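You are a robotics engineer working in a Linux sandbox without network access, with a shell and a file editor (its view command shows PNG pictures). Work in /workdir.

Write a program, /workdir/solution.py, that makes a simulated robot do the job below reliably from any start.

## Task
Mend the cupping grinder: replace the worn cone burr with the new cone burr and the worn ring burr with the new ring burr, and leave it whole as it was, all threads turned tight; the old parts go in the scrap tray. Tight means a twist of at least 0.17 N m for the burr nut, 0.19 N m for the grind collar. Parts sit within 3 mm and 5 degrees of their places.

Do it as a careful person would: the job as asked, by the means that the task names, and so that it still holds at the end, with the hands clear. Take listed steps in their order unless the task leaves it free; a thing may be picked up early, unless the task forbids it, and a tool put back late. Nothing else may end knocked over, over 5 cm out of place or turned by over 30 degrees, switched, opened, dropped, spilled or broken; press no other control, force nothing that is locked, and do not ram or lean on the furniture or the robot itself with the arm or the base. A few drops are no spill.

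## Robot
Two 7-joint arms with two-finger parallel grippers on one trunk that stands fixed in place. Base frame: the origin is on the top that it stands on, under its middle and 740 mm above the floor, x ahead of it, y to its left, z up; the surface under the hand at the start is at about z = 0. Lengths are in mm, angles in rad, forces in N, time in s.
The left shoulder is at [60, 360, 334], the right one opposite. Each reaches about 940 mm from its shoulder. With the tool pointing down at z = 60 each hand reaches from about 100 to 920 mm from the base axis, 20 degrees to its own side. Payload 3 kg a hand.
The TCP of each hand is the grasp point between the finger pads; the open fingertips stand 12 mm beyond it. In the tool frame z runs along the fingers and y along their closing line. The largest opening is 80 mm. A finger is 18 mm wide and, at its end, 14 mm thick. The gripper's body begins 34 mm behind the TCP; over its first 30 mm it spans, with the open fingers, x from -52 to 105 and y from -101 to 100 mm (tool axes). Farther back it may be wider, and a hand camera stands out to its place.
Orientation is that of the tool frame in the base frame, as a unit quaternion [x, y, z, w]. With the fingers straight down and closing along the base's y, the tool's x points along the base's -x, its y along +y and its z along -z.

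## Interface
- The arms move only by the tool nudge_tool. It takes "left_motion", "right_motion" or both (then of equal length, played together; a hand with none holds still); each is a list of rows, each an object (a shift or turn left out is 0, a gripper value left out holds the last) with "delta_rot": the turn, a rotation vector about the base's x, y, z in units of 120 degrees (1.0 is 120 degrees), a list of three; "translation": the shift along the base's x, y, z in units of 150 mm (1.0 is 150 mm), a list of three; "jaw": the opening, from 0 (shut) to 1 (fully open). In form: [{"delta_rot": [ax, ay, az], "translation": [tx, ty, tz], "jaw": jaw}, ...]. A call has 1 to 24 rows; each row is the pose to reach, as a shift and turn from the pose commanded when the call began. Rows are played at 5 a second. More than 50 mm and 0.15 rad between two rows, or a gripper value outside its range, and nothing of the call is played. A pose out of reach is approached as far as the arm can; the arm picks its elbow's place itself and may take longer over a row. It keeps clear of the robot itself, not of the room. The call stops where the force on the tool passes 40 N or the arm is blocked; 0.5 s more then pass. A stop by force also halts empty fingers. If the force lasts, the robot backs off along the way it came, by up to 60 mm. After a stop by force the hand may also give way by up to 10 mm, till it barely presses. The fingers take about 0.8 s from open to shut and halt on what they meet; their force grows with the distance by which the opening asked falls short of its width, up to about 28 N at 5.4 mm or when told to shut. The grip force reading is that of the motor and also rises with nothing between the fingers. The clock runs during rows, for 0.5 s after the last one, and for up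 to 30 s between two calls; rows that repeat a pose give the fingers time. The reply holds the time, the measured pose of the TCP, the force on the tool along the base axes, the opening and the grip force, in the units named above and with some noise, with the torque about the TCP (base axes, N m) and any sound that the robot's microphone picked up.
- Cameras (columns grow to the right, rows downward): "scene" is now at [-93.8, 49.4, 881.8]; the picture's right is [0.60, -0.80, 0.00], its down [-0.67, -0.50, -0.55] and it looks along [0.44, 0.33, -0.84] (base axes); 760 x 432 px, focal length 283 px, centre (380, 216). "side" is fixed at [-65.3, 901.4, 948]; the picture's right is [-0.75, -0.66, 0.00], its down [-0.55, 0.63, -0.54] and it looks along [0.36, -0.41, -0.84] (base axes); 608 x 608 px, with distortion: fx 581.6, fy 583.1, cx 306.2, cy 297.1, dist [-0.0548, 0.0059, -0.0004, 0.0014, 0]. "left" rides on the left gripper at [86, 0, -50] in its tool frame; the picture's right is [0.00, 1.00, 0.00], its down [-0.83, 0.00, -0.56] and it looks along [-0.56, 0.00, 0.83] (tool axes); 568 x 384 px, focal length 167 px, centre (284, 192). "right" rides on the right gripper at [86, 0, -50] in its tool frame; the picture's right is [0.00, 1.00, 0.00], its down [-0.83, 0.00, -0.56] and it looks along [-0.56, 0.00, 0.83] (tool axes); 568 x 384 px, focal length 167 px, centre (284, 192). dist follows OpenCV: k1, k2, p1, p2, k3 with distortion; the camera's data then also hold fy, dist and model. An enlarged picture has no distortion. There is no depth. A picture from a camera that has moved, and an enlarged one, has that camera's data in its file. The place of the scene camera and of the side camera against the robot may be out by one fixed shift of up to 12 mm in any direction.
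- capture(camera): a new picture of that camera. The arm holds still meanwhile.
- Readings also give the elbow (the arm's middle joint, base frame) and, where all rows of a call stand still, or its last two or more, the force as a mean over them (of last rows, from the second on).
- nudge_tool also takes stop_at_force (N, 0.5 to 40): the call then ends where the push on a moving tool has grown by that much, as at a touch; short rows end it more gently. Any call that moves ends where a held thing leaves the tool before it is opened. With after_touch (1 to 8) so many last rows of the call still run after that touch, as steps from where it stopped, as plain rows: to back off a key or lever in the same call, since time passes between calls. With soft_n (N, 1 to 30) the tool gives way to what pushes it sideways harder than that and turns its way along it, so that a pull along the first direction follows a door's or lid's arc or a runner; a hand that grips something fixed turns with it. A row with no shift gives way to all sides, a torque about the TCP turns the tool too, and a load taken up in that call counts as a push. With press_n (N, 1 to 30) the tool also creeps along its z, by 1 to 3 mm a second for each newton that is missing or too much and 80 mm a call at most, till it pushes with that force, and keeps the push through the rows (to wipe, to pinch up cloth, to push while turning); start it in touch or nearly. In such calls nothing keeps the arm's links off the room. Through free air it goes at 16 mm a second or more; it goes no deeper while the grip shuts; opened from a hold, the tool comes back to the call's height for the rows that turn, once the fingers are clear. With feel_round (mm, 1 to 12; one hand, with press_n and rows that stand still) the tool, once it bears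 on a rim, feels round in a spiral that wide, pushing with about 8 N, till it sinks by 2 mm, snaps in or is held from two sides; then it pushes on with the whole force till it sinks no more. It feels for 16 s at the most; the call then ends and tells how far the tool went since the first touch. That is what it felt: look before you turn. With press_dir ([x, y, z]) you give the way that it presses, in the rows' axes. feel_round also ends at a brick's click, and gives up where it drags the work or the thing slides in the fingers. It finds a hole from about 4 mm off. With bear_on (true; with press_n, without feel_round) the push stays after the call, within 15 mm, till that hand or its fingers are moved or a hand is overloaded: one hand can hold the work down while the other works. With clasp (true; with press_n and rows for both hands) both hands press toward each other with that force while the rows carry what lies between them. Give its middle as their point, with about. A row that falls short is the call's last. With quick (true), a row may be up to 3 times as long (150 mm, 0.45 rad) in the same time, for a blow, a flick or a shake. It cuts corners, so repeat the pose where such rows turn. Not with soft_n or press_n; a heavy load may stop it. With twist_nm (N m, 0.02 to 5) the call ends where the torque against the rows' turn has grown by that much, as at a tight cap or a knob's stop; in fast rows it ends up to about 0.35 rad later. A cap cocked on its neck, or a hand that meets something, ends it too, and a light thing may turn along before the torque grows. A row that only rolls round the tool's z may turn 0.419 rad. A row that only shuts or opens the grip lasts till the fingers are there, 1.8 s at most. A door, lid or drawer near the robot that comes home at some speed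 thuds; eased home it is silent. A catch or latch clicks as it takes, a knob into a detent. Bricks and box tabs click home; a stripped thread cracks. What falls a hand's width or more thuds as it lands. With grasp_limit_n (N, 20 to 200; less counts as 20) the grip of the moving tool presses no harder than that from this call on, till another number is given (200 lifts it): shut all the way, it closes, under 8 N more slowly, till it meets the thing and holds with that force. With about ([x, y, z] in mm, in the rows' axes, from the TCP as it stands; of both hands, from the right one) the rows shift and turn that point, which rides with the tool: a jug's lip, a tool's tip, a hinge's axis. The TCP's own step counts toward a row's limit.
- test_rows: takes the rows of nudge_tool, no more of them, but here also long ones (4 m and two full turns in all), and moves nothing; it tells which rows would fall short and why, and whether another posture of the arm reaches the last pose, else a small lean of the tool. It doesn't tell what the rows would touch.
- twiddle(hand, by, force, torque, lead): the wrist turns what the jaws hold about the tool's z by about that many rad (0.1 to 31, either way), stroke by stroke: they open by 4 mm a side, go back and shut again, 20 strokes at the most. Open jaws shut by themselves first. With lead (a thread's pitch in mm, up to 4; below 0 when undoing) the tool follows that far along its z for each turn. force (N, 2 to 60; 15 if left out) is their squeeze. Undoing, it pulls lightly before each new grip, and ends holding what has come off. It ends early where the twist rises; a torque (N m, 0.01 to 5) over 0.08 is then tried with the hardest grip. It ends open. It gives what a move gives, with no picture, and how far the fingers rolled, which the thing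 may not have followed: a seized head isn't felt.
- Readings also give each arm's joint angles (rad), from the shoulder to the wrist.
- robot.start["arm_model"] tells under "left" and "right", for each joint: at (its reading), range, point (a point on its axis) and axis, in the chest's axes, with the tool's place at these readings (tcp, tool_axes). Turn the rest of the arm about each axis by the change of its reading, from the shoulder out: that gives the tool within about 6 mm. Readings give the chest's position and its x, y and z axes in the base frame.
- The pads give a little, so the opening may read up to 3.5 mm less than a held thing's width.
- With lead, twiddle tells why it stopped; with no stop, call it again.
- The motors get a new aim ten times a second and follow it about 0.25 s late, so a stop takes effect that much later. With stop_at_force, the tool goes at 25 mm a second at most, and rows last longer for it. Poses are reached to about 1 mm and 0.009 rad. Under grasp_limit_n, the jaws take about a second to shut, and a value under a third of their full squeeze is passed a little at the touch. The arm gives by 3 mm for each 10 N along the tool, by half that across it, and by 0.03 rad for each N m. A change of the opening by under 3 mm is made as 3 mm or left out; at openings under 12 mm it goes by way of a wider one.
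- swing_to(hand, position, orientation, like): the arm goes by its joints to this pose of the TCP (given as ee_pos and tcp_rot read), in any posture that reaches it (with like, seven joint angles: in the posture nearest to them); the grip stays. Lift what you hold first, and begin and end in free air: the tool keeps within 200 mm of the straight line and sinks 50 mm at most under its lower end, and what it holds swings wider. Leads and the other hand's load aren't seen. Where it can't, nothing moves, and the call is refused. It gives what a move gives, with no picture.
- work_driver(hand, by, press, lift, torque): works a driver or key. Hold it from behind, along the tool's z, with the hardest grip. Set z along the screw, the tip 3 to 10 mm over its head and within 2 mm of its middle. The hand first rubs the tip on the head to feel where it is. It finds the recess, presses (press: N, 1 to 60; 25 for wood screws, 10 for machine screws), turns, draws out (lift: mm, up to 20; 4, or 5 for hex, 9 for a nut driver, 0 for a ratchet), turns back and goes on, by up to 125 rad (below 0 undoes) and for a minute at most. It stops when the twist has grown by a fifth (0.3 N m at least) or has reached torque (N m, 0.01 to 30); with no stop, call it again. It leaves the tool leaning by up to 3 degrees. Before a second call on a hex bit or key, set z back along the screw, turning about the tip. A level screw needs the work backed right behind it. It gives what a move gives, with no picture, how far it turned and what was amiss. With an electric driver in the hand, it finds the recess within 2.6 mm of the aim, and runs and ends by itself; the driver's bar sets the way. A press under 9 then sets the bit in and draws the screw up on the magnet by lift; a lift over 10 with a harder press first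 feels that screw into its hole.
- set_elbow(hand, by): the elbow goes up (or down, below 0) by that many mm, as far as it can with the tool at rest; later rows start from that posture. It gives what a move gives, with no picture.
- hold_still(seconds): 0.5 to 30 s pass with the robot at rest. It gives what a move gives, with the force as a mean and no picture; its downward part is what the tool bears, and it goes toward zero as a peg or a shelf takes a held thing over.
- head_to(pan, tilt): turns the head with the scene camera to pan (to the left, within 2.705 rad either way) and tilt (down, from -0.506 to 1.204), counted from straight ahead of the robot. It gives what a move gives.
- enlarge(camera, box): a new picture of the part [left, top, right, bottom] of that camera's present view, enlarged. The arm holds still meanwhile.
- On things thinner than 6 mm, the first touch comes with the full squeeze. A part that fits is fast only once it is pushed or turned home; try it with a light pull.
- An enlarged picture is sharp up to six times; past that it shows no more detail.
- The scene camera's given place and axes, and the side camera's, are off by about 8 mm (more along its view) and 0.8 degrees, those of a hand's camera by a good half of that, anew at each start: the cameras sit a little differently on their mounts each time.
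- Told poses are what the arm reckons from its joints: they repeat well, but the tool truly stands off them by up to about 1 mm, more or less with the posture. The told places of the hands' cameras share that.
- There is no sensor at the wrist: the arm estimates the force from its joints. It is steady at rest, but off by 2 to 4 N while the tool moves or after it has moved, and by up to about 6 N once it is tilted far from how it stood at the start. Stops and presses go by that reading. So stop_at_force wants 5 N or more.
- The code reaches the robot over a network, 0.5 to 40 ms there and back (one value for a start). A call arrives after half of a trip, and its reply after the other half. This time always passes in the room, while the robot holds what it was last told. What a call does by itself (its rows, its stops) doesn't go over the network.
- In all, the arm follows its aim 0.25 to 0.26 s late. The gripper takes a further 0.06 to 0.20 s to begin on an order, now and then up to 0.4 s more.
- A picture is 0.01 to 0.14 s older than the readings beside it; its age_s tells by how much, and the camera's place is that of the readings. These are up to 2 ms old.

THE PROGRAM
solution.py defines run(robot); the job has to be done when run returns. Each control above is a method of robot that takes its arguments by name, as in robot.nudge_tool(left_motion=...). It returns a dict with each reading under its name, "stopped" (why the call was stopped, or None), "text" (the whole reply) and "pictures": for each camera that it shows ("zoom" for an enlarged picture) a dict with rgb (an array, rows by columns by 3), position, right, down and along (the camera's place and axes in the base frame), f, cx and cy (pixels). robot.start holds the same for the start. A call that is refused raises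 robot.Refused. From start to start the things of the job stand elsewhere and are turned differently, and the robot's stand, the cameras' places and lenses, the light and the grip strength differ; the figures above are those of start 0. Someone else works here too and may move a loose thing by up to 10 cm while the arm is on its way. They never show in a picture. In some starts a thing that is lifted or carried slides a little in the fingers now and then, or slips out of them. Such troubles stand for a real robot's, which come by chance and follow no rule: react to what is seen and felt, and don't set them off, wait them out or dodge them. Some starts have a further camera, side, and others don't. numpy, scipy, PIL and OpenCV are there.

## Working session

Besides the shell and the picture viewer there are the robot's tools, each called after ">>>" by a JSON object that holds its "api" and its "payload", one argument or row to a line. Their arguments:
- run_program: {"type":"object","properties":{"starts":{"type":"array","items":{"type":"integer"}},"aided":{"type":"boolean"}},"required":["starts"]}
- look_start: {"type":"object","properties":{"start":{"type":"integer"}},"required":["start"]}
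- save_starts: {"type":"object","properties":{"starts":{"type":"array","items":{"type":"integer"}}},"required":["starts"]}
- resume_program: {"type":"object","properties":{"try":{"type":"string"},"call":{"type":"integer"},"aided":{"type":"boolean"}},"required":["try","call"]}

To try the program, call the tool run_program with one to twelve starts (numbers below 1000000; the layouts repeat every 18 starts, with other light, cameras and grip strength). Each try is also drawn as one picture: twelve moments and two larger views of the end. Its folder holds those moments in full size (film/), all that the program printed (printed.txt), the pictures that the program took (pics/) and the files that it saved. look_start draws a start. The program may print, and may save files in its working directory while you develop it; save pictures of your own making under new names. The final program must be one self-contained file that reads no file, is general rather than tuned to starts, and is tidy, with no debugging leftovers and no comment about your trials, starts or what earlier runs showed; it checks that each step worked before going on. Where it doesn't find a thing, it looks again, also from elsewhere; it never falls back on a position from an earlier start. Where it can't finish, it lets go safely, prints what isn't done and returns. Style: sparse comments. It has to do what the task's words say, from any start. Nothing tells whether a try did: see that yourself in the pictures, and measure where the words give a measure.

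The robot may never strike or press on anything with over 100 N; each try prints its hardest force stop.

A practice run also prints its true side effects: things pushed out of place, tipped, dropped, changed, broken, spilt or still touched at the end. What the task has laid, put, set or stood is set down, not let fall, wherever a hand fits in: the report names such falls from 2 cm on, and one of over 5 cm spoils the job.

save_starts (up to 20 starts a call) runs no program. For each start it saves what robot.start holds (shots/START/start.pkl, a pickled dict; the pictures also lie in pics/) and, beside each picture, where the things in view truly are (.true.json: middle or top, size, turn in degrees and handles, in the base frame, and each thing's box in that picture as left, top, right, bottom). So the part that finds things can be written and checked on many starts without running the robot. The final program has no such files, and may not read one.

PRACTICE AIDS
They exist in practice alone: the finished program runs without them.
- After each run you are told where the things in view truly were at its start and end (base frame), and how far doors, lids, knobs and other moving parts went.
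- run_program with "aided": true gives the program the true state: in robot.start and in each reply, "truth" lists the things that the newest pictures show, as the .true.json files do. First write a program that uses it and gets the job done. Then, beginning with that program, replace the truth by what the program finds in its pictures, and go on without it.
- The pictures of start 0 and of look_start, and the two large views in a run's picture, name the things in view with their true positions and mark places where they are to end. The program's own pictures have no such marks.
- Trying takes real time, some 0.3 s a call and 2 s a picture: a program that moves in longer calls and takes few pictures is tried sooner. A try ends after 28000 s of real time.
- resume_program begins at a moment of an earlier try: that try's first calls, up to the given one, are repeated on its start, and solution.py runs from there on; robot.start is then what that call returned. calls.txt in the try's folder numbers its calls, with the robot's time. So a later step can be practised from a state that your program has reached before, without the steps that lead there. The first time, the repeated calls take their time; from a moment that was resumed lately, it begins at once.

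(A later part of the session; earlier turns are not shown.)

```bash
cd /workdir; cat dev/lg.sh; dev/lg.sh 040_start500001 380 570 210 | head -220
```

```text
#!/bin/bash
# lg.sh run from to
awk -v a=$2 -v b=$3 '{ if (match($0,/[#V][0-9]+/)) n=substr($0,RSTART+1,RLENGTH-1)+0; if (n>=a && n<=b) print }' /workdir/runs/$1/log.txt | sed -E 's/ e=\[[^]]*\] dq=\S+ q=\[[^]]*\]//; s/ m=[0-9.]+//; s/ t=[0-9]+//' | cut -c1-${4:-150}
  #380 r swing p=[-100.9 -710.4 472.8] yaw=-1.20 tilt=0.00 F=[-0.1 -0.1 1.5] Tz=-0.10 o=31.1 g=0  
  #381 l swing p=[356.7 526.6 400.0] yaw=-2.10 tilt=0.00 F=[-0.9 2.6 2.0] Tz=0.01 o=80.1 g=0  
  #382 l swing p=[492.5 611.3 314.2] yaw=-2.01 tilt=0.90 F=[-1.0 2.4 3.8] Tz=-0.19 o=80.1 g=0  
  #383 l swing p=[222.5 450.5 72.9] yaw=-2.09 tilt=0.30 F=[0.4 -0.3 0.3] Tz=-0.05 o=80.1 g=0  
  V384 new ring burr n=35 half=18 s=0.77/0.47000000000000003 got=[215.2 437.4 11.2] tilt=0 truth=[215.0 436.0 11.0] yaw=36 tilt=0 err=[0.2 1.4 0.2]
  V384 lugs 36 truth=36.0
  #385 l n2 d=[0.0 0.0 0.0] rz=0.00 jaw=58 p=[222.8 450.6 72.8] yaw=-2.09 tilt=0.30 F=[0.2 -0.3 0.1] Tz=-0.04 o=58.0 g=0  
  #386 l n1 d=[-3.3 -7.0 -26.8] rz=0.00 p=[219.0 443.9 46.6] yaw=-2.10 tilt=0.30 F=[-0.7 1.0 0.2] Tz=0.00 o=58.0 g=0  
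  #387 l n6 d=[-3.3 -5.6 -21.0] rz=0.00 stop_=7 p=[216.1 438.6 25.1] yaw=-2.09 tilt=0.30 F=[0.4 1.7 0.5] Tz=-0.06 o=58.0 g=0  
  #388 l n2 d=[0.0 0.0 0.0] rz=0.00 jaw=0 p=[216.1 438.6 25.1] yaw=-2.09 tilt=0.30 F=[0.6 1.6 0.8] Tz=-0.05 o=42.8 g=45  
  #389 l n5 d=[0.0 0.0 50.0] rz=0.00 p=[215.8 438.1 75.2] yaw=-2.09 tilt=0.30 F=[-1.0 1.8 -2.6] Tz=0.00 o=42.8 g=45  
  V390 held new ring burr s=0.74 moved=[-1.6 -0.1 0.4] tilt=0.2 (was 0.0) err=[-1.0 -0.5 0.1] [215.0 436.0 61.0] yaw=36 tilt=0 lug=-144
lay_aside ['left', '', ''] #390 real=980 cpu=62
  #390 REFUSED l [215.8 438.1 75.2]->[538.4 394.1 255.2] q=[-0.41 0.29 -0.34 2.72 -2.72 -0.47 -0.11]->[0.20 -0.21 -0.28 2.63 -1.43 0.42 -0.32] new ring burr
  #391 l swing p=[425.3 437.4 118.8] yaw=-1.93 tilt=0.38 F=[-0.8 1.3 0.6] Tz=-0.17 o=0.0 g=5 STOP stopped (left hand): the held thing left the tool; the commanded pose is now the measured one 
  TROUBLE something slipped from the left hand
recover ['new ring burr'] #391 real=988 cpu=63
  #392 l n2 d=[0.0 0.0 0.0] rz=0.00 jaw=21 p=[424.6 437.5 118.3] yaw=-1.93 tilt=0.38 F=[-0.6 1.1 0.8] Tz=-0.15 o=21.0 g=0  
  #393 l n4 d=[-17.5 -6.0 46.5] rz=0.00 p=[407.5 431.8 164.4] yaw=-1.93 tilt=0.38 F=[0.5 1.8 0.7] Tz=-0.17 o=21.0 g=0  
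search ['', '[435.2 444.5 96.7]'] #393 real=991 cpu=63
  #394 l swing p=[431.1 483.6 360.5] yaw=-1.47 tilt=0.00 F=[-1.5 1.3 0.2] Tz=-0.05 o=21.0 g=0  
  V395 new ring burr n=742 half=18 s=0.52/0.3 got=[514.7 491.9 11.0] tilt=179 truth=[516.0 489.0 11.0] yaw=-173 tilt=180 err=[-1.3 2.9 -0.0]
  V396 new ring burr n=35 half=18 s=0.40/0.52 got=None truth=[516.0 489.0 11.0] yaw=-173 tilt=180 err=
  V395 new ring burr n=606 half=18 s=0.35/0.3 got=[581.5 543.4 22.2] tilt=92 truth=[516.0 489.0 11.0] yaw=-173 tilt=180 err=[65.5 54.4 11.2]
  V397 new ring burr n=35 half=18 s=0.38/0.52 got=None truth=[516.0 489.0 11.0] yaw=-173 tilt=180 err=
  V395 new ring burr n=538 half=18 s=0.33/0.3 got=[341.6 276.8 22.2] tilt=91 truth=[516.0 489.0 11.0] yaw=-173 tilt=180 err=[-174.4 -212.2 11.2]
  V398 new ring burr n=35 half=18 s=0.28/0.52 got=None truth=[516.0 489.0 11.0] yaw=-173 tilt=180 err=
  V399 new ring burr n=387 half=18 s=0.37/0.3 got=[597.3 543.5 22.3] tilt=92 truth=[516.0 489.0 11.0] yaw=-173 tilt=180 err=[81.3 54.5 11.3]
  V400 new ring burr n=35 half=18 s=0.36/0.52 got=None truth=[516.0 489.0 11.0] yaw=-173 tilt=180 err=
  V399 new ring burr n=353 half=18 s=0.36/0.3 got=[212.8 541.3 22.4] tilt=93 truth=[516.0 489.0 11.0] yaw=-173 tilt=180 err=[-303.2 52.3 11.4]
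  V401 new ring burr n=35 half=18 s=0.39/0.52 got=None truth=[516.0 489.0 11.0] yaw=-173 tilt=180 err=
  V399 new ring burr n=285 half=18 s=0.35/0.3 got=[370.1 542.2 22.4] tilt=92 truth=[516.0 489.0 11.0] yaw=-173 tilt=180 err=[-145.9 53.2 11.4]
  V402 new ring burr n=35 half=18 s=0.36/0.52 got=None truth=[516.0 489.0 11.0] yaw=-173 tilt=180 err=
  V403 new ring burr n=248 half=18 s=0.50/0.3 got=[696.9 543.7 22.9] tilt=92 truth=[516.0 489.0 11.0] yaw=-173 tilt=180 err=[180.9 54.7 11.9]
  V404 new ring burr n=35 half=18 s=0.46/0.52 got=None truth=[516.0 489.0 11.0] yaw=-173 tilt=180 err=
  V403 new ring burr n=180 half=18 s=0.35/0.3 got=[647.1 543.6 22.5] tilt=92 truth=[516.0 489.0 11.0] yaw=-173 tilt=180 err=[131.1 54.6 11.5]
  V405 new ring burr n=35 half=18 s=0.36/0.52 got=None truth=[516.0 489.0 11.0] yaw=-173 tilt=180 err=
  V403 new ring burr n=146 half=18 s=0.28/0.3 got=None truth=[516.0 489.0 11.0] yaw=-173 tilt=180 err=
  V406 new ring burr n=486 half=18 s=0.52/0.3 got=[409.9 158.7 22.3] tilt=91 truth=[516.0 489.0 11.0] yaw=-173 tilt=180 err=[-106.1 -330.3 11.3]
  V407 new ring burr n=35 half=18 s=0.41/0.52 got=None truth=[516.0 489.0 11.0] yaw=-173 tilt=180 err=
  V406 new ring burr n=418 half=18 s=0.41/0.3 got=[512.6 189.8 21.7] tilt=90 truth=[516.0 489.0 11.0] yaw=-173 tilt=180 err=[-3.4 -299.2 10.7]
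  V408 new ring burr n=35 half=18 s=0.35/0.52 got=None truth=[516.0 489.0 11.0] yaw=-173 tilt=180 err=
  V406 new ring burr n=282 half=18 s=0.25/0.3 got=None truth=[516.0 489.0 11.0] yaw=-173 tilt=180 err=
  V409 new ring burr n=353 half=18 s=0.37/0.3 got=[123.4 541.0 22.2] tilt=93 truth=[516.0 489.0 11.0] yaw=-173 tilt=180 err=[-392.6 52.0 11.2]
  V410 new ring burr n=35 half=18 s=0.36/0.52 got=None truth=[516.0 489.0 11.0] yaw=-173 tilt=180 err=
  V409 new ring burr n=285 half=18 s=0.38/0.3 got=[148.0 541.2 24.5] tilt=92 truth=[516.0 489.0 11.0] yaw=-173 tilt=180 err=[-368.0 52.2 13.5]
  V411 new ring burr n=35 half=18 s=0.36/0.52 got=None truth=[516.0 489.0 11.0] yaw=-173 tilt=180 err=
  V409 new ring burr n=251 half=18 s=0.35/0.3 got=[125.3 309.7 21.6] tilt=89 truth=[516.0 489.0 11.0] yaw=-173 tilt=180 err=[-390.7 -179.3 10.6]
  V412 new ring burr n=35 half=18 s=0.26/0.52 got=None truth=[516.0 489.0 11.0] yaw=-173 tilt=180 err=
  #413 l swing p=[412.3 219.1 360.1] yaw=2.75 tilt=0.00 F=[0.4 1.6 1.7] Tz=-0.05 o=21.0 g=0  
  V414 new ring burr n=487 half=18 s=0.32/0.3 got=[417.0 65.6 22.0] tilt=89 truth=[516.0 489.0 11.0] yaw=-173 tilt=180 err=[-99.0 -423.4 11.0]
  V415 new ring burr n=35 half=18 s=0.30/0.52 got=None truth=[516.0 489.0 11.0] yaw=-173 tilt=180 err=
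  V414 new ring burr n=419 half=18 s=0.29/0.3 got=None truth=[516.0 489.0 11.0] yaw=-173 tilt=180 err=
  V416 new ring burr n=310 half=18 s=0.36/0.3 got=[513.5 94.4 22.3] tilt=91 truth=[516.0 489.0 11.0] yaw=-173 tilt=180 err=[-2.5 -394.6 11.3]
  V417 new ring burr n=35 half=18 s=0.43/0.52 got=None truth=[516.0 489.0 11.0] yaw=-173 tilt=180 err=
  V416 new ring burr n=242 half=18 s=0.35/0.3 got=[484.7 9.3 21.8] tilt=89 truth=[516.0 489.0 11.0] yaw=-173 tilt=180 err=[-31.3 -479.7 10.8]
  V418 new ring burr n=35 half=18 s=0.34/0.52 got=None truth=[516.0 489.0 11.0] yaw=-173 tilt=180 err=
  V416 new ring burr n=106 half=18 s=0.36/0.3 got=[512.5 135.2 20.5] tilt=92 truth=[516.0 489.0 11.0] yaw=-173 tilt=180 err=[-3.5 -353.8 9.5]
  V419 new ring burr n=35 half=18 s=0.34/0.52 got=None truth=[516.0 489.0 11.0] yaw=-173 tilt=180 err=
  V420 new ring burr n=82 half=18 s=0.43/0.3 got=[88.2 271.5 22.0] tilt=90 truth=[516.0 489.0 11.0] yaw=-173 tilt=180 err=[-427.8 -217.5 11.0]
  V421 new ring burr n=35 half=18 s=0.58/0.52 got=[69.3 275.3 24.3] tilt=90 truth=[516.0 489.0 11.0] yaw=-173 tilt=180 err=[-446.7 -213.7 13.3]
confirm ['new ring burr', ''] #421 real=1082 cpu=98
  #422 l swing p=[107.1 119.4 360.2] yaw=1.81 tilt=0.00 F=[0.7 1.4 1.3] Tz=-0.08 o=21.0 g=0  
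  V423 new ring burr n=35 half=18 s=0.33/0.52 got=None truth=[516.0 489.0 11.0] yaw=-173 tilt=180 err=
  #424 l swing p=[169.1 150.1 360.5] yaw=2.24 tilt=0.00 F=[-0.5 0.1 0.3] Tz=0.07 o=21.0 g=0  
  V425 new ring burr n=35 half=18 s=0.32/0.52 got=None truth=[516.0 489.0 11.0] yaw=-173 tilt=180 err=
  V426 new ring burr n=206 half=18 s=0.35/0.3 got=[300.2 29.0 22.2] tilt=91 truth=[516.0 489.0 11.0] yaw=-173 tilt=180 err=[-215.8 -460.0 11.2]
  V427 new ring burr n=35 half=18 s=0.00/0.52 got=None truth=[516.0 489.0 11.0] yaw=-173 tilt=180 err=
  V426 new ring burr n=172 half=18 s=0.32/0.3 got=[198.2 61.2 24.0] tilt=90 truth=[516.0 489.0 11.0] yaw=-173 tilt=180 err=[-317.8 -427.8 13.0]
  V428 new ring burr n=35 half=18 s=0.00/0.52 got=None truth=[516.0 489.0 11.0] yaw=-173 tilt=180 err=
  V426 new ring burr n=137 half=18 s=0.26/0.3 got=None truth=[516.0 489.0 11.0] yaw=-173 tilt=180 err=
  #429 l swing p=[575.7 213.0 359.8] yaw=3.01 tilt=0.00 F=[-0.9 1.7 1.5] Tz=-0.10 o=21.0 g=0  
  V430 new ring burr n=104 half=18 s=0.38/0.3 got=[671.0 199.8 21.9] tilt=90 truth=[516.0 489.0 11.0] yaw=-173 tilt=180 err=[155.0 -289.2 10.9]
  V431 new ring burr n=35 half=18 s=0.39/0.52 got=None truth=[516.0 489.0 11.0] yaw=-173 tilt=180 err=
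  V430 new ring burr n=4 half=18 s=0.00/0.3 got=None truth=[516.0 489.0 11.0] yaw=-173 tilt=180 err=
  #432 l swing p=[393.3 632.9 375.6] yaw=-2.29 tilt=0.05 F=[0.5 0.7 0.8] Tz=-0.07 o=21.0 g=0  
  #433 l swing p=[32.3 688.4 359.3] yaw=-1.30 tilt=0.00 F=[-0.7 0.7 1.9] Tz=-0.02 o=21.0 g=0  
  V434 new ring burr n=172 half=18 s=0.00/0.3 got=None truth=[516.0 489.0 11.0] yaw=-173 tilt=180 err=
  #435 l swing p=[346.2 414.0 362.2] yaw=-2.82 tilt=0.00 F=[1.3 2.9 -0.2] Tz=0.02 o=21.0 g=0  
  #436 l swing p=[134.3 115.9 360.2] yaw=1.95 tilt=0.00 F=[0.1 -0.7 -0.2] Tz=-0.03 o=21.0 g=0  
  V437 new ring burr n=37 half=18 s=0.38/0.3 got=[56.3 280.7 20.1] tilt=90 truth=[516.0 489.0 11.0] yaw=-173 tilt=180 err=[-459.7 -208.3 9.1]
  V438 new ring burr n=35 half=18 s=0.34/0.52 got=None truth=[516.0 489.0 11.0] yaw=-173 tilt=180 err=
  V437 new ring burr n=3 half=18 s=0.25/0.3 got=None truth=[516.0 489.0 11.0] yaw=-173 tilt=180 err=
  #439 l swing p=[163.2 80.9 359.7] yaw=-1.16 tilt=0.00 F=[0.9 1.4 0.7] Tz=-0.03 o=21.0 g=0  
  V440 new ring burr n=136 half=18 s=0.25/0.3 got=None truth=[516.0 489.0 11.0] yaw=-173 tilt=180 err=
  V441 new ring burr n=761 half=18 s=0.50/0.3 got=[369.4 161.2 22.4] tilt=89 truth=[516.0 489.0 11.0] yaw=-173 tilt=180 err=[-146.6 -327.8 11.4]
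  V442 new ring burr n=35 half=18 s=0.47/0.52 got=None truth=[516.0 489.0 11.0] yaw=-173 tilt=180 err=
  V441 new ring burr n=693 half=18 s=0.40/0.3 got=[386.7 163.3 22.3] tilt=91 truth=[516.0 489.0 11.0] yaw=-173 tilt=180 err=[-129.3 -325.7 11.3]
  V443 new ring burr n=35 half=18 s=0.42/0.52 got=None truth=[516.0 489.0 11.0] yaw=-173 tilt=180 err=
  V441 new ring burr n=659 half=18 s=0.42/0.3 got=[299.5 175.5 22.1] tilt=89 truth=[516.0 489.0 11.0] yaw=-173 tilt=180 err=[-216.5 -313.5 11.1]
  V444 new ring burr n=35 half=18 s=0.33/0.52 got=None truth=[516.0 489.0 11.0] yaw=-173 tilt=180 err=
  V445 new ring burr n=456 half=18 s=0.39/0.3 got=[143.7 159.6 20.0] tilt=90 truth=[516.0 489.0 11.0] yaw=-173 tilt=180 err=[-372.3 -329.4 9.0]
  V446 new ring burr n=35 half=18 s=0.21/0.52 got=None truth=[516.0 489.0 11.0] yaw=-173 tilt=180 err=
  V445 new ring burr n=354 half=18 s=0.37/0.3 got=[243.7 138.3 9.1] tilt=180 truth=[516.0 489.0 11.0] yaw=-173 tilt=180 err=[-272.3 -350.7 -1.9]
  V447 new ring burr n=35 half=18 s=0.00/0.52 got=None truth=[516.0 489.0 11.0] yaw=-173 tilt=180 err=
  V445 new ring burr n=286 half=18 s=0.35/0.3 got=[182.6 39.3 11.2] tilt=180 truth=[516.0 489.0 11.0] yaw=-173 tilt=180 err=[-333.4 -449.7 0.2]
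  V448 new ring burr n=35 half=18 s=0.00/0.52 got=None truth=[516.0 489.0 11.0] yaw=-173 tilt=180 err=
  V449 new ring burr n=210 half=18 s=0.38/0.3 got=[342.2 40.9 22.1] tilt=90 truth=[516.0 489.0 11.0] yaw=-173 tilt=180 err=[-173.8 -448.1 11.1]
  V450 new ring burr n=35 half=18 s=0.42/0.52 got=None truth=[516.0 489.0 11.0] yaw=-173 tilt=180 err=
  V449 new ring burr n=142 half=18 s=0.42/0.3 got=[502.7 -22.7 22.0] tilt=93 truth=[516.0 489.0 11.0] yaw=-173 tilt=180 err=[-13.3 -511.7 11.0]
  V451 new ring burr n=35 half=18 s=0.37/0.52 got=None truth=[516.0 489.0 11.0] yaw=-173 tilt=180 err=
  V449 new ring burr n=108 half=18 s=0.28/0.3 got=None truth=[516.0 489.0 11.0] yaw=-173 tilt=180 err=
  #452 l swing p=[436.9 374.7 360.0] yaw=-1.55 tilt=0.00 F=[0.1 -0.4 0.9] Tz=-0.05 o=21.0 g=0  
  V453 new ring burr n=803 half=18 s=0.46/0.3 got=[514.8 491.8 12.8] tilt=180 truth=[516.0 489.0 11.0] yaw=-173 tilt=180 err=[-1.2 2.8 1.8]
  V454 new ring burr n=35 half=18 s=0.29/0.52 got=None truth=[516.0 489.0 11.0] yaw=-173 tilt=180 err=
  V453 new ring burr n=667 half=18 s=0.36/0.3 got=[377.6 277.8 21.9] tilt=90 truth=[516.0 489.0 11.0] yaw=-173 tilt=180 err=[-138.4 -211.2 10.9]
  V455 new ring burr n=35 half=18 s=0.34/0.52 got=None truth=[516.0 489.0 11.0] yaw=-173 tilt=180 err=
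  V453 new ring burr n=633 half=18 s=0.28/0.3 got=None truth=[516.0 489.0 11.0] yaw=-173 tilt=180 err=
  V456 new ring burr n=565 half=18 s=0.31/0.3 got=[57.8 466.8 20.3] tilt=91 truth=[516.0 489.0 11.0] yaw=-173 tilt=180 err=[-458.2 -22.2 9.3]
  V457 new ring burr n=35 half=18 s=0.30/0.52 got=None truth=[516.0 489.0 11.0] yaw=-173 tilt=180 err=
  V456 new ring burr n=497 half=18 s=0.40/0.3 got=[92.6 448.1 21.6] tilt=90 truth=[516.0 489.0 11.0] yaw=-173 tilt=180 err=[-423.4 -40.9 10.6]
  V458 new ring burr n=35 half=18 s=0.30/0.52 got=None truth=[516.0 489.0 11.0] yaw=-173 tilt=180 err=
  V456 new ring burr n=429 half=18 s=0.28/0.3 got=None truth=[516.0 489.0 11.0] yaw=-173 tilt=180 err=
  V459 new ring burr n=557 half=18 s=0.49/0.3 got=[417.7 96.4 22.5] tilt=90 truth=[516.0 489.0 11.0] yaw=-173 tilt=180 err=[-98.3 -392.6 11.5]
  V460 new ring burr n=35 half=18 s=0.46/0.52 got=None truth=[516.0 489.0 11.0] yaw=-173 tilt=180 err=
  V459 new ring burr n=489 half=18 s=0.39/0.3 got=[508.3 78.5 22.2] tilt=90 truth=[516.0 489.0 11.0] yaw=-173 tilt=180 err=[-7.7 -410.5 11.2]
  V461 new ring burr n=35 half=18 s=0.37/0.52 got=None truth=[516.0 489.0 11.0] yaw=-173 tilt=180 err=
  V459 new ring burr n=421 half=18 s=0.40/0.3 got=[508.3 96.4 22.3] tilt=91 truth=[516.0 489.0 11.0] yaw=-173 tilt=180 err=[-7.7 -392.6 11.3]
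  V462 new ring burr n=35 half=18 s=0.34/0.52 got=None truth=[516.0 489.0 11.0] yaw=-173 tilt=180 err=
  V463 new ring burr n=279 half=18 s=0.29/0.3 got=None truth=[516.0 489.0 11.0] yaw=-173 tilt=180 err=
  #464 l swing p=[371.5 195.0 360.0] yaw=1.46 tilt=0.00 F=[-1.6 3.4 1.0] Tz=-0.03 o=21.0 g=0  
  V465 new ring burr n=137 half=18 s=0.33/0.3 got=[365.1 243.2 21.7] tilt=89 truth=[516.0 489.0 11.0] yaw=-173 tilt=180 err=[-150.9 -245.8 10.7]
  V466 new ring burr n=35 half=18 s=0.33/0.52 got=None truth=[516.0 489.0 11.0] yaw=-173 tilt=180 err=
  V465 new ring burr n=103 half=18 s=0.25/0.3 got=None truth=[516.0 489.0 11.0] yaw=-173 tilt=180 err=
  V467 new ring burr n=2 half=18 s=0.24/0.3 got=None truth=[516.0 489.0 11.0] yaw=-173 tilt=180 err=
  V468 new ring burr n=138 half=18 s=0.51/0.3 got=[54.4 280.8 22.6] tilt=91 truth=[516.0 489.0 11.0] yaw=-173 tilt=180 err=[-461.6 -208.2 11.6]
  V469 new ring burr n=35 half=18 s=0.41/0.52 got=None truth=[516.0 489.0 11.0] yaw=-173 tilt=180 err=
  V468 new ring burr n=104 half=18 s=0.27/0.3 got=None truth=[516.0 489.0 11.0] yaw=-173 tilt=180 err=
  #470 l swing p=[304.0 558.5 368.5] yaw=0.06 tilt=0.02 F=[0.9 1.3 0.9] Tz=-0.08 o=21.0 g=0  
  #471 l swing p=[-17.8 630.7 360.1] yaw=-1.36 tilt=0.00 F=[0.9 3.7 -0.2] Tz=-0.01 o=21.0 g=0  
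  V472 new ring burr n=105 half=18 s=0.22/0.3 got=None truth=[516.0 489.0 11.0] yaw=-173 tilt=180 err=
  #473 l swing p=[350.1 527.8 365.5] yaw=-2.71 tilt=0.00 F=[-0.5 1.8 0.6] Tz=0.00 o=21.0 g=0  
  #474 l swing p=[332.5 79.5 359.6] yaw=2.23 tilt=0.00 F=[-0.7 1.7 0.8] Tz=0.18 o=21.0 g=0  
  V475 new ring burr n=34 half=18 s=0.49/0.3 got=[358.2 41.5 22.4] tilt=93 truth=[516.0 489.0 11.0] yaw=-173 tilt=180 err=[-157.8 -447.5 11.4]
  V476 new ring burr n=35 half=18 s=0.44/0.52 got=None truth=[516.0 489.0 11.0] yaw=-173 tilt=180 err=
  V475 new ring burr n=0 half=18 s=0.00/0.3 got=None truth=[516.0 489.0 11.0] yaw=-173 tilt=180 err=
  V477 new ring burr n=1935 half=18 s=0.35/0.3 got=[363.0 242.2 17.5] tilt=20 truth=[516.0 489.0 11.0] yaw=-173 tilt=180 err=[-153.0 -246.8 6.5]
  V478 new ring burr n=35 half=18 s=0.33/0.52 got=None truth=[516.0 489.0 11.0] yaw=-173 tilt=180 err=
  V477 new ring burr n=1837 half=18 s=0.32/0.3 got=[151.1 304.9 21.9] tilt=41 truth=[516.0 489.0 11.0] yaw=-173 tilt=180 err=[-364.9 -184.1 10.9]
  V479 new ring burr n=35 half=18 s=0.00/0.52 got=None truth=[516.0 489.0 11.0] yaw=-173 tilt=180 err=
  V477 new ring burr n=1739 half=18 s=0.31/0.3 got=[362.8 222.7 18.0] tilt=20 truth=[516.0 489.0 11.0] yaw=-173 tilt=180 err=[-153.2 -266.3 7.0]
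  V480 new ring burr n=35 half=18 s=0.32/0.52 got=None truth=[516.0 489.0 11.0] yaw=-173 tilt=180 err=
  V481 new ring burr n=1873 half=18 s=0.44/0.3 got=[394.4 43.1 22.6] tilt=93 truth=[516.0 489.0 11.0] yaw=-173 tilt=180 err=[-121.6 -445.9 11.6]
  V482 new ring burr n=35 half=18 s=0.51/0.52 got=None truth=[516.0 489.0 11.0] yaw=-173 tilt=180 err=
  V481 new ring burr n=1775 half=18 s=0.37/0.3 got=[428.9 134.6 23.9] tilt=90 truth=[516.0 489.0 11.0] yaw=-173 tilt=180 err=[-87.1 -354.4 12.9]
  V483 new ring burr n=35 half=18 s=0.35/0.52 got=None truth=[516.0 489.0 11.0] yaw=-173 tilt=180 err=
  V481 new ring burr n=1579 half=18 s=0.36/0.3 got=[417.1 90.6 24.0] tilt=90 truth=[516.0 489.0 11.0] yaw=-173 tilt=180 err=[-98.9 -398.4 13.0]
  V484 new ring burr n=35 half=18 s=0.34/0.52 got=None truth=[516.0 489.0 11.0] yaw=-173 tilt=180 err=
  V485 new ring burr n=1408 half=18 s=0.43/0.3 got=[5.2 61.0 22.6] tilt=90 truth=[516.0 489.0 11.0] yaw=-173 tilt=180 err=[-510.8 -428.0 11.6]
  V486 new ring burr n=35 half=18 s=0.32/0.52 got=None truth=[516.0 489.0 11.0] yaw=-173 tilt=180 err=
  V485 new ring burr n=1308 half=18 s=0.35/0.3 got=[145.0 292.2 22.6] tilt=40 truth=[516.0 489.0 11.0] yaw=-173 tilt=180 err=[-371.0 -196.8 11.6]
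  V487 new ring burr n=35 half=18 s=0.24/0.52 got=None truth=[516.0 489.0 11.0] yaw=-173 tilt=180 err=
  V485 new ring burr n=1014 half=18 s=0.32/0.3 got=[62.9 -6.6 17.3] tilt=20 truth=[516.0 489.0 11.0] yaw=-173 tilt=180 err=[-453.1 -495.6 6.3]
  V488 new ring burr n=35 half=18 s=0.26/0.52 got=None truth=[516.0 489.0 11.0] yaw=-173 tilt=180 err=
  V489 new ring burr n=3077 half=18 s=0.49/0.3 got=[-11.3 -75.3 21.5] tilt=43 truth=[516.0 489.0 11.0] yaw=-173 tilt=180 err=[-527.3 -564.3 10.5]
  V490 new ring burr n=35 half=18 s=0.49/0.52 got=None truth=[516.0 489.0 11.0] yaw=-173 tilt=180 err=
  V489 new ring burr n=2879 half=18 s=0.44/0.3 got=[361.4 42.1 22.2] tilt=92 truth=[516.0 489.0 11.0] yaw=-173 tilt=180 err=[-154.6 -446.9 11.2]
  V491 new ring burr n=35 half=18 s=0.00/0.52 got=None truth=[516.0 489.0 11.0] yaw=-173 tilt=180 err=
  V489 new ring burr n=2683 half=18 s=0.40/0.3 got=[34.4 -23.4 22.4] tilt=41 truth=[516.0 489.0 11.0] yaw=-173 tilt=180 err=[-481.6 -512.4 11.4]
  V492 new ring burr n=35 half=18 s=0.35/0.52 got=None truth=[516.0 489.0 11.0] yaw=-173 tilt=180 err=
  V493 new ring burr n=493 half=18 s=0.38/0.3 got=[501.6 11.0 22.1] tilt=91 truth=[516.0 489.0 11.0] yaw=-173 tilt=180 err=[-14.4 -478.0 11.1]
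  V494 new ring burr n=35 half=18 s=0.27/0.52 got=None truth=[516.0 489.0 11.0] yaw=-173 tilt=180 err=
  V493 new ring burr n=297 half=18 s=0.33/0.3 got=[323.9 -140.0 22.0] tilt=90 truth=[516.0 489.0 11.0] yaw=-173 tilt=180 err=[-192.1 -629.0 11.0]
  V495 new ring burr n=35 half=18 s=0.24/0.52 got=None truth=[516.0 489.0 11.0] yaw=-173 tilt=180 err=
  V493 new ring burr n=199 half=18 s=0.30/0.3 got=[245.2 -172.3 22.2] tilt=40 truth=[516.0 489.0 11.0] yaw=-173 tilt=180 err=[-270.8 -661.3 11.2]
  V496 new ring burr n=35 half=18 s=0.22/0.52 got=None truth=[516.0 489.0 11.0] yaw=-173 tilt=180 err=
  #497 l swing p=[422.6 482.8 359.7] yaw=-1.25 tilt=0.00 F=[-0.6 1.7 1.4] Tz=-0.01 o=21.0 g=0  
  V498 new ring burr n=2404 half=18 s=0.56/0.3 got=[515.0 492.1 9.2] tilt=179 truth=[516.0 489.0 11.0] yaw=-173 tilt=180 err=[-1.0 3.1 -1.8]
  V499 new ring burr n=35 half=18 s=0.40/0.52 got=None truth=[516.0 489.0 11.0] yaw=-173 tilt=180 err=
  V498 new ring burr n=2012 half=18 s=0.40/0.3 got=[599.4 543.9 22.3] tilt=92 truth=[516.0 489.0 11.0] yaw=-173 tilt=180 err=[83.4 54.9 11.3]
  V500 new ring burr n=35 half=18 s=0.38/0.52 got=None truth=[516.0 489.0 11.0] yaw=-173 tilt=180 err=
  V498 new ring burr n=1816 half=18 s=0.42/0.3 got=[352.4 286.5 22.1] tilt=41 truth=[516.0 489.0 11.0] yaw=-173 tilt=180 err=[-163.6 -202.5 11.1]
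  V501 new ring burr n=35 half=18 s=0.30/0.52 got=None truth=[516.0 489.0 11.0] yaw=-173 tilt=180 err=
  V502 new ring burr n=1296 half=18 s=0.39/0.3 got=[125.5 540.7 24.5] tilt=92 truth=[516.0 489.0 11.0] yaw=-173 tilt=180 err=[-390.5 51.7 13.5]
  V503 new ring burr n=35 half=18 s=0.40/0.52 got=None truth=[516.0 489.0 11.0] yaw=-173 tilt=180 err=
  V502 new ring burr n=1100 half=18 s=0.40/0.3 got=[157.6 542.9 22.4] tilt=92 truth=[516.0 489.0 11.0] yaw=-173 tilt=180 err=[-358.4 53.9 11.4]
  V504 new ring burr n=35 half=18 s=0.39/0.52 got=None truth=[516.0 489.0 11.0] yaw=-173 tilt=180 err=
  V502 new ring burr n=1002 half=18 s=0.37/0.3 got=[91.8 540.5 22.3] tilt=92 truth=[516.0 489.0 11.0] yaw=-173 tilt=180 err=[-424.2 51.5 11.3]
  V505 new ring burr n=35 half=18 s=0.37/0.52 got=None truth=[516.0 489.0 11.0] yaw=-173 tilt=180 err=
  V506 new ring burr n=496 half=18 s=0.38/0.3 got=[607.4 233.8 11.7] tilt=0 truth=[516.0 489.0 11.0] yaw=-173 tilt=180 err=[91.4 -255.2 0.7]
  V507 new ring burr n=35 half=18 s=0.00/0.52 got=None truth=[516.0 489.0 11.0] yaw=-173 tilt=180 err=
  V506 new ring burr n=495 half=18 s=0.31/0.3 got=[624.8 228.8 22.3] tilt=40 truth=[516.0 489.0 11.0] yaw=-173 tilt=180 err=[108.8 -260.2 11.3]
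  V508 new ring burr n=35 half=18 s=0.26/0.52 got=None truth=[516.0 489.0 11.0] yaw=-173 tilt=180 err=
  V506 new ring burr n=397 half=18 s=0.32/0.3 got=[536.5 186.1 21.1] tilt=89 truth=[516.0 489.0 11.0] yaw=-173 tilt=180 err=[20.5 -302.9 10.1]
  V509 new ring burr n=35 half=18 s=0.29/0.52 got=None truth=[516.0 489.0 11.0] yaw=-173 tilt=180 err=
  V510 new ring burr n=197 half=18 s=0.51/0.3 got=[694.0 543.7 22.2] tilt=89 truth=[516.0 489.0 11.0] yaw=-173 tilt=180 err=[178.0 54.7 11.2]
  V511 new ring burr n=35 half=18 s=0.44/0.52 got=None truth=[516.0 489.0 11.0] yaw=-173 tilt=180 err=
  V510 new ring burr n=1 half=18 s=0.25/0.3 got=None truth=[516.0 489.0 11.0] yaw=-173 tilt=180 err=
  #512 l swing p=[340.2 134.8 359.8] yaw=-1.64 tilt=0.00 F=[-0.7 0.5 -0.1] Tz=0.01 o=21.0 g=0  
  V513 new ring burr n=982 half=18 s=0.46/0.3 got=[394.8 157.4 22.3] tilt=91 truth=[516.0 489.0 11.0] yaw=-173 tilt=180 err=[-121.2 -331.6 11.3]
  V514 new ring burr n=35 half=18 s=0.32/0.52 got=None truth=[516.0 489.0 11.0] yaw=-173 tilt=180 err=
  V513 new ring burr n=786 half=18 s=0.34/0.3 got=[295.8 160.7 22.0] tilt=89 truth=[516.0 489.0 11.0] yaw=-173 tilt=180 err=[-220.2 -328.3 11.0]
  V515 new ring burr n=35 half=18 s=0.00/0.52 got=None truth=[516.0 489.0 11.0] yaw=-173 tilt=180 err=
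  V513 new ring burr n=590 half=18 s=0.30/0.3 got=None truth=[516.0 489.0 11.0] yaw=-173 tilt=180 err=
  V516 new ring burr n=492 half=18 s=0.51/0.3 got=[690.0 192.2 22.3] tilt=89 truth=[516.0 489.0 11.0] yaw=-173 tilt=180 err=[174.0 -296.8 11.3]
  V517 new ring burr n=35 half=18 s=0.38/0.52 got=None truth=[516.0 489.0 11.0] yaw=-173 tilt=180 err=
  V516 new ring burr n=296 half=18 s=0.49/0.3 got=[626.9 184.8 24.3] tilt=91 truth=[516.0 489.0 11.0] yaw=-173 tilt=180 err=[110.9 -304.2 13.3]
  V518 new ring burr n=35 half=18 s=0.37/0.52 got=None truth=[516.0 489.0 11.0] yaw=-173 tilt=180 err=
  V516 new ring burr n=100 half=18 s=0.29/0.3 got=None truth=[516.0 489.0 11.0] yaw=-173 tilt=180 err=
  V519 new ring burr n=102 half=18 s=0.45/0.3 got=[-9.4 39.9 21.4] tilt=90 truth=[516.0 489.0 11.0] yaw=-173 tilt=180 err=[-525.4 -449.1 10.4]
  V520 new ring burr n=35 half=18 s=0.38/0.52 got=None truth=[516.0 489.0 11.0] yaw=-173 tilt=180 err=
  V519 new ring burr n=4 half=18 s=0.00/0.3 got=None truth=[516.0 489.0 11.0] yaw=-173 tilt=180 err=
  V521 new ring burr n=1286 half=18 s=0.35/0.3 got=[484.5 -111.9 22.1] tilt=90 truth=[516.0 489.0 11.0] yaw=-173 tilt=180 err=[-31.5 -600.9 11.1]
  V522 new ring burr n=35 half=18 s=0.33/0.52 got=None truth=[516.0 489.0 11.0] yaw=-173 tilt=180 err=
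  V521 new ring burr n=1090 half=18 s=0.35/0.3 got=[347.2 -202.9 24.3] tilt=93 truth=[516.0 489.0 11.0] yaw=-173 tilt=180 err=[-168.8 -691.9 13.3]
  V523 new ring burr n=35 half=18 s=0.27/0.52 got=None truth=[516.0 489.0 11.0] yaw=-173 tilt=180 err=
  V521 new ring burr n=992 half=18 s=0.32/0.3 got=[482.2 -163.5 21.9] tilt=90 truth=[516.0 489.0 11.0] yaw=-173 tilt=180 err=[-33.8 -652.5 10.9]
  V524 new ring burr n=35 half=18 s=0.30/0.52 got=None truth=[516.0 489.0 11.0] yaw=-173 tilt=180 err=
  #525 l swing p=[220.4 23.6 359.2] yaw=-2.09 tilt=0.00 F=[1.5 1.6 -0.6] Tz=0.01 o=21.0 g=0  
  V526 new ring burr n=786 half=18 s=0.45/0.3 got=[248.0 -221.7 21.6] tilt=91 truth=[516.0 489.0 11.0] yaw=-173 tilt=180 err=[-268.0 -710.7 10.6]
  V527 new ring burr n=35 half=18 s=0.00/0.52 got=None truth=[516.0 489.0 11.0] yaw=-173 tilt=180 err=
  V526 new ring burr n=394 half=18 s=0.32/0.3 got=[284.8 -290.8 23.1] tilt=39 truth=[516.0 489.0 11.0] yaw=-173 tilt=180 err=[-231.2 -779.8 12.1]
  V528 new ring burr n=35 half=18 s=0.00/0.52 got=None truth=[516.0 489.0 11.0] yaw=-173 tilt=180 err=
  V526 new ring burr n=296 half=18 s=0.00/0.3 got=None truth=[516.0 489.0 11.0] yaw=-173 tilt=180 err=
  V529 new ring burr n=98 half=18 s=0.44/0.3 got=[260.5 68.4 22.0] tilt=90 truth=[516.0 489.0 11.0] yaw=-173 tilt=180 err=[-255.5 -420.6 11.0]
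  V530 new ring burr n=35 half=18 s=0.40/0.52 got=None truth=[516.0 489.0 11.0] yaw=-173 tilt=180 err=
  V529 new ring burr n=0 half=18 s=0.00/0.3 got=None truth=[516.0 489.0 11.0] yaw=-173 tilt=180 err=
  V531 new ring burr n=1089 half=18 s=0.26/0.3 got=None truth=[516.0 489.0 11.0] yaw=-173 tilt=180 err=
  #532 l swing p=[393.2 486.7 361.3] yaw=-1.68 tilt=0.01 F=[-0.2 1.3 0.4] Tz=0.01 o=21.0 g=0  
  #533 l swing p=[-34.2 686.4 359.9] yaw=-1.26 tilt=0.00 F=[1.5 1.7 -0.5] Tz=-0.02 o=21.0 g=0  
```

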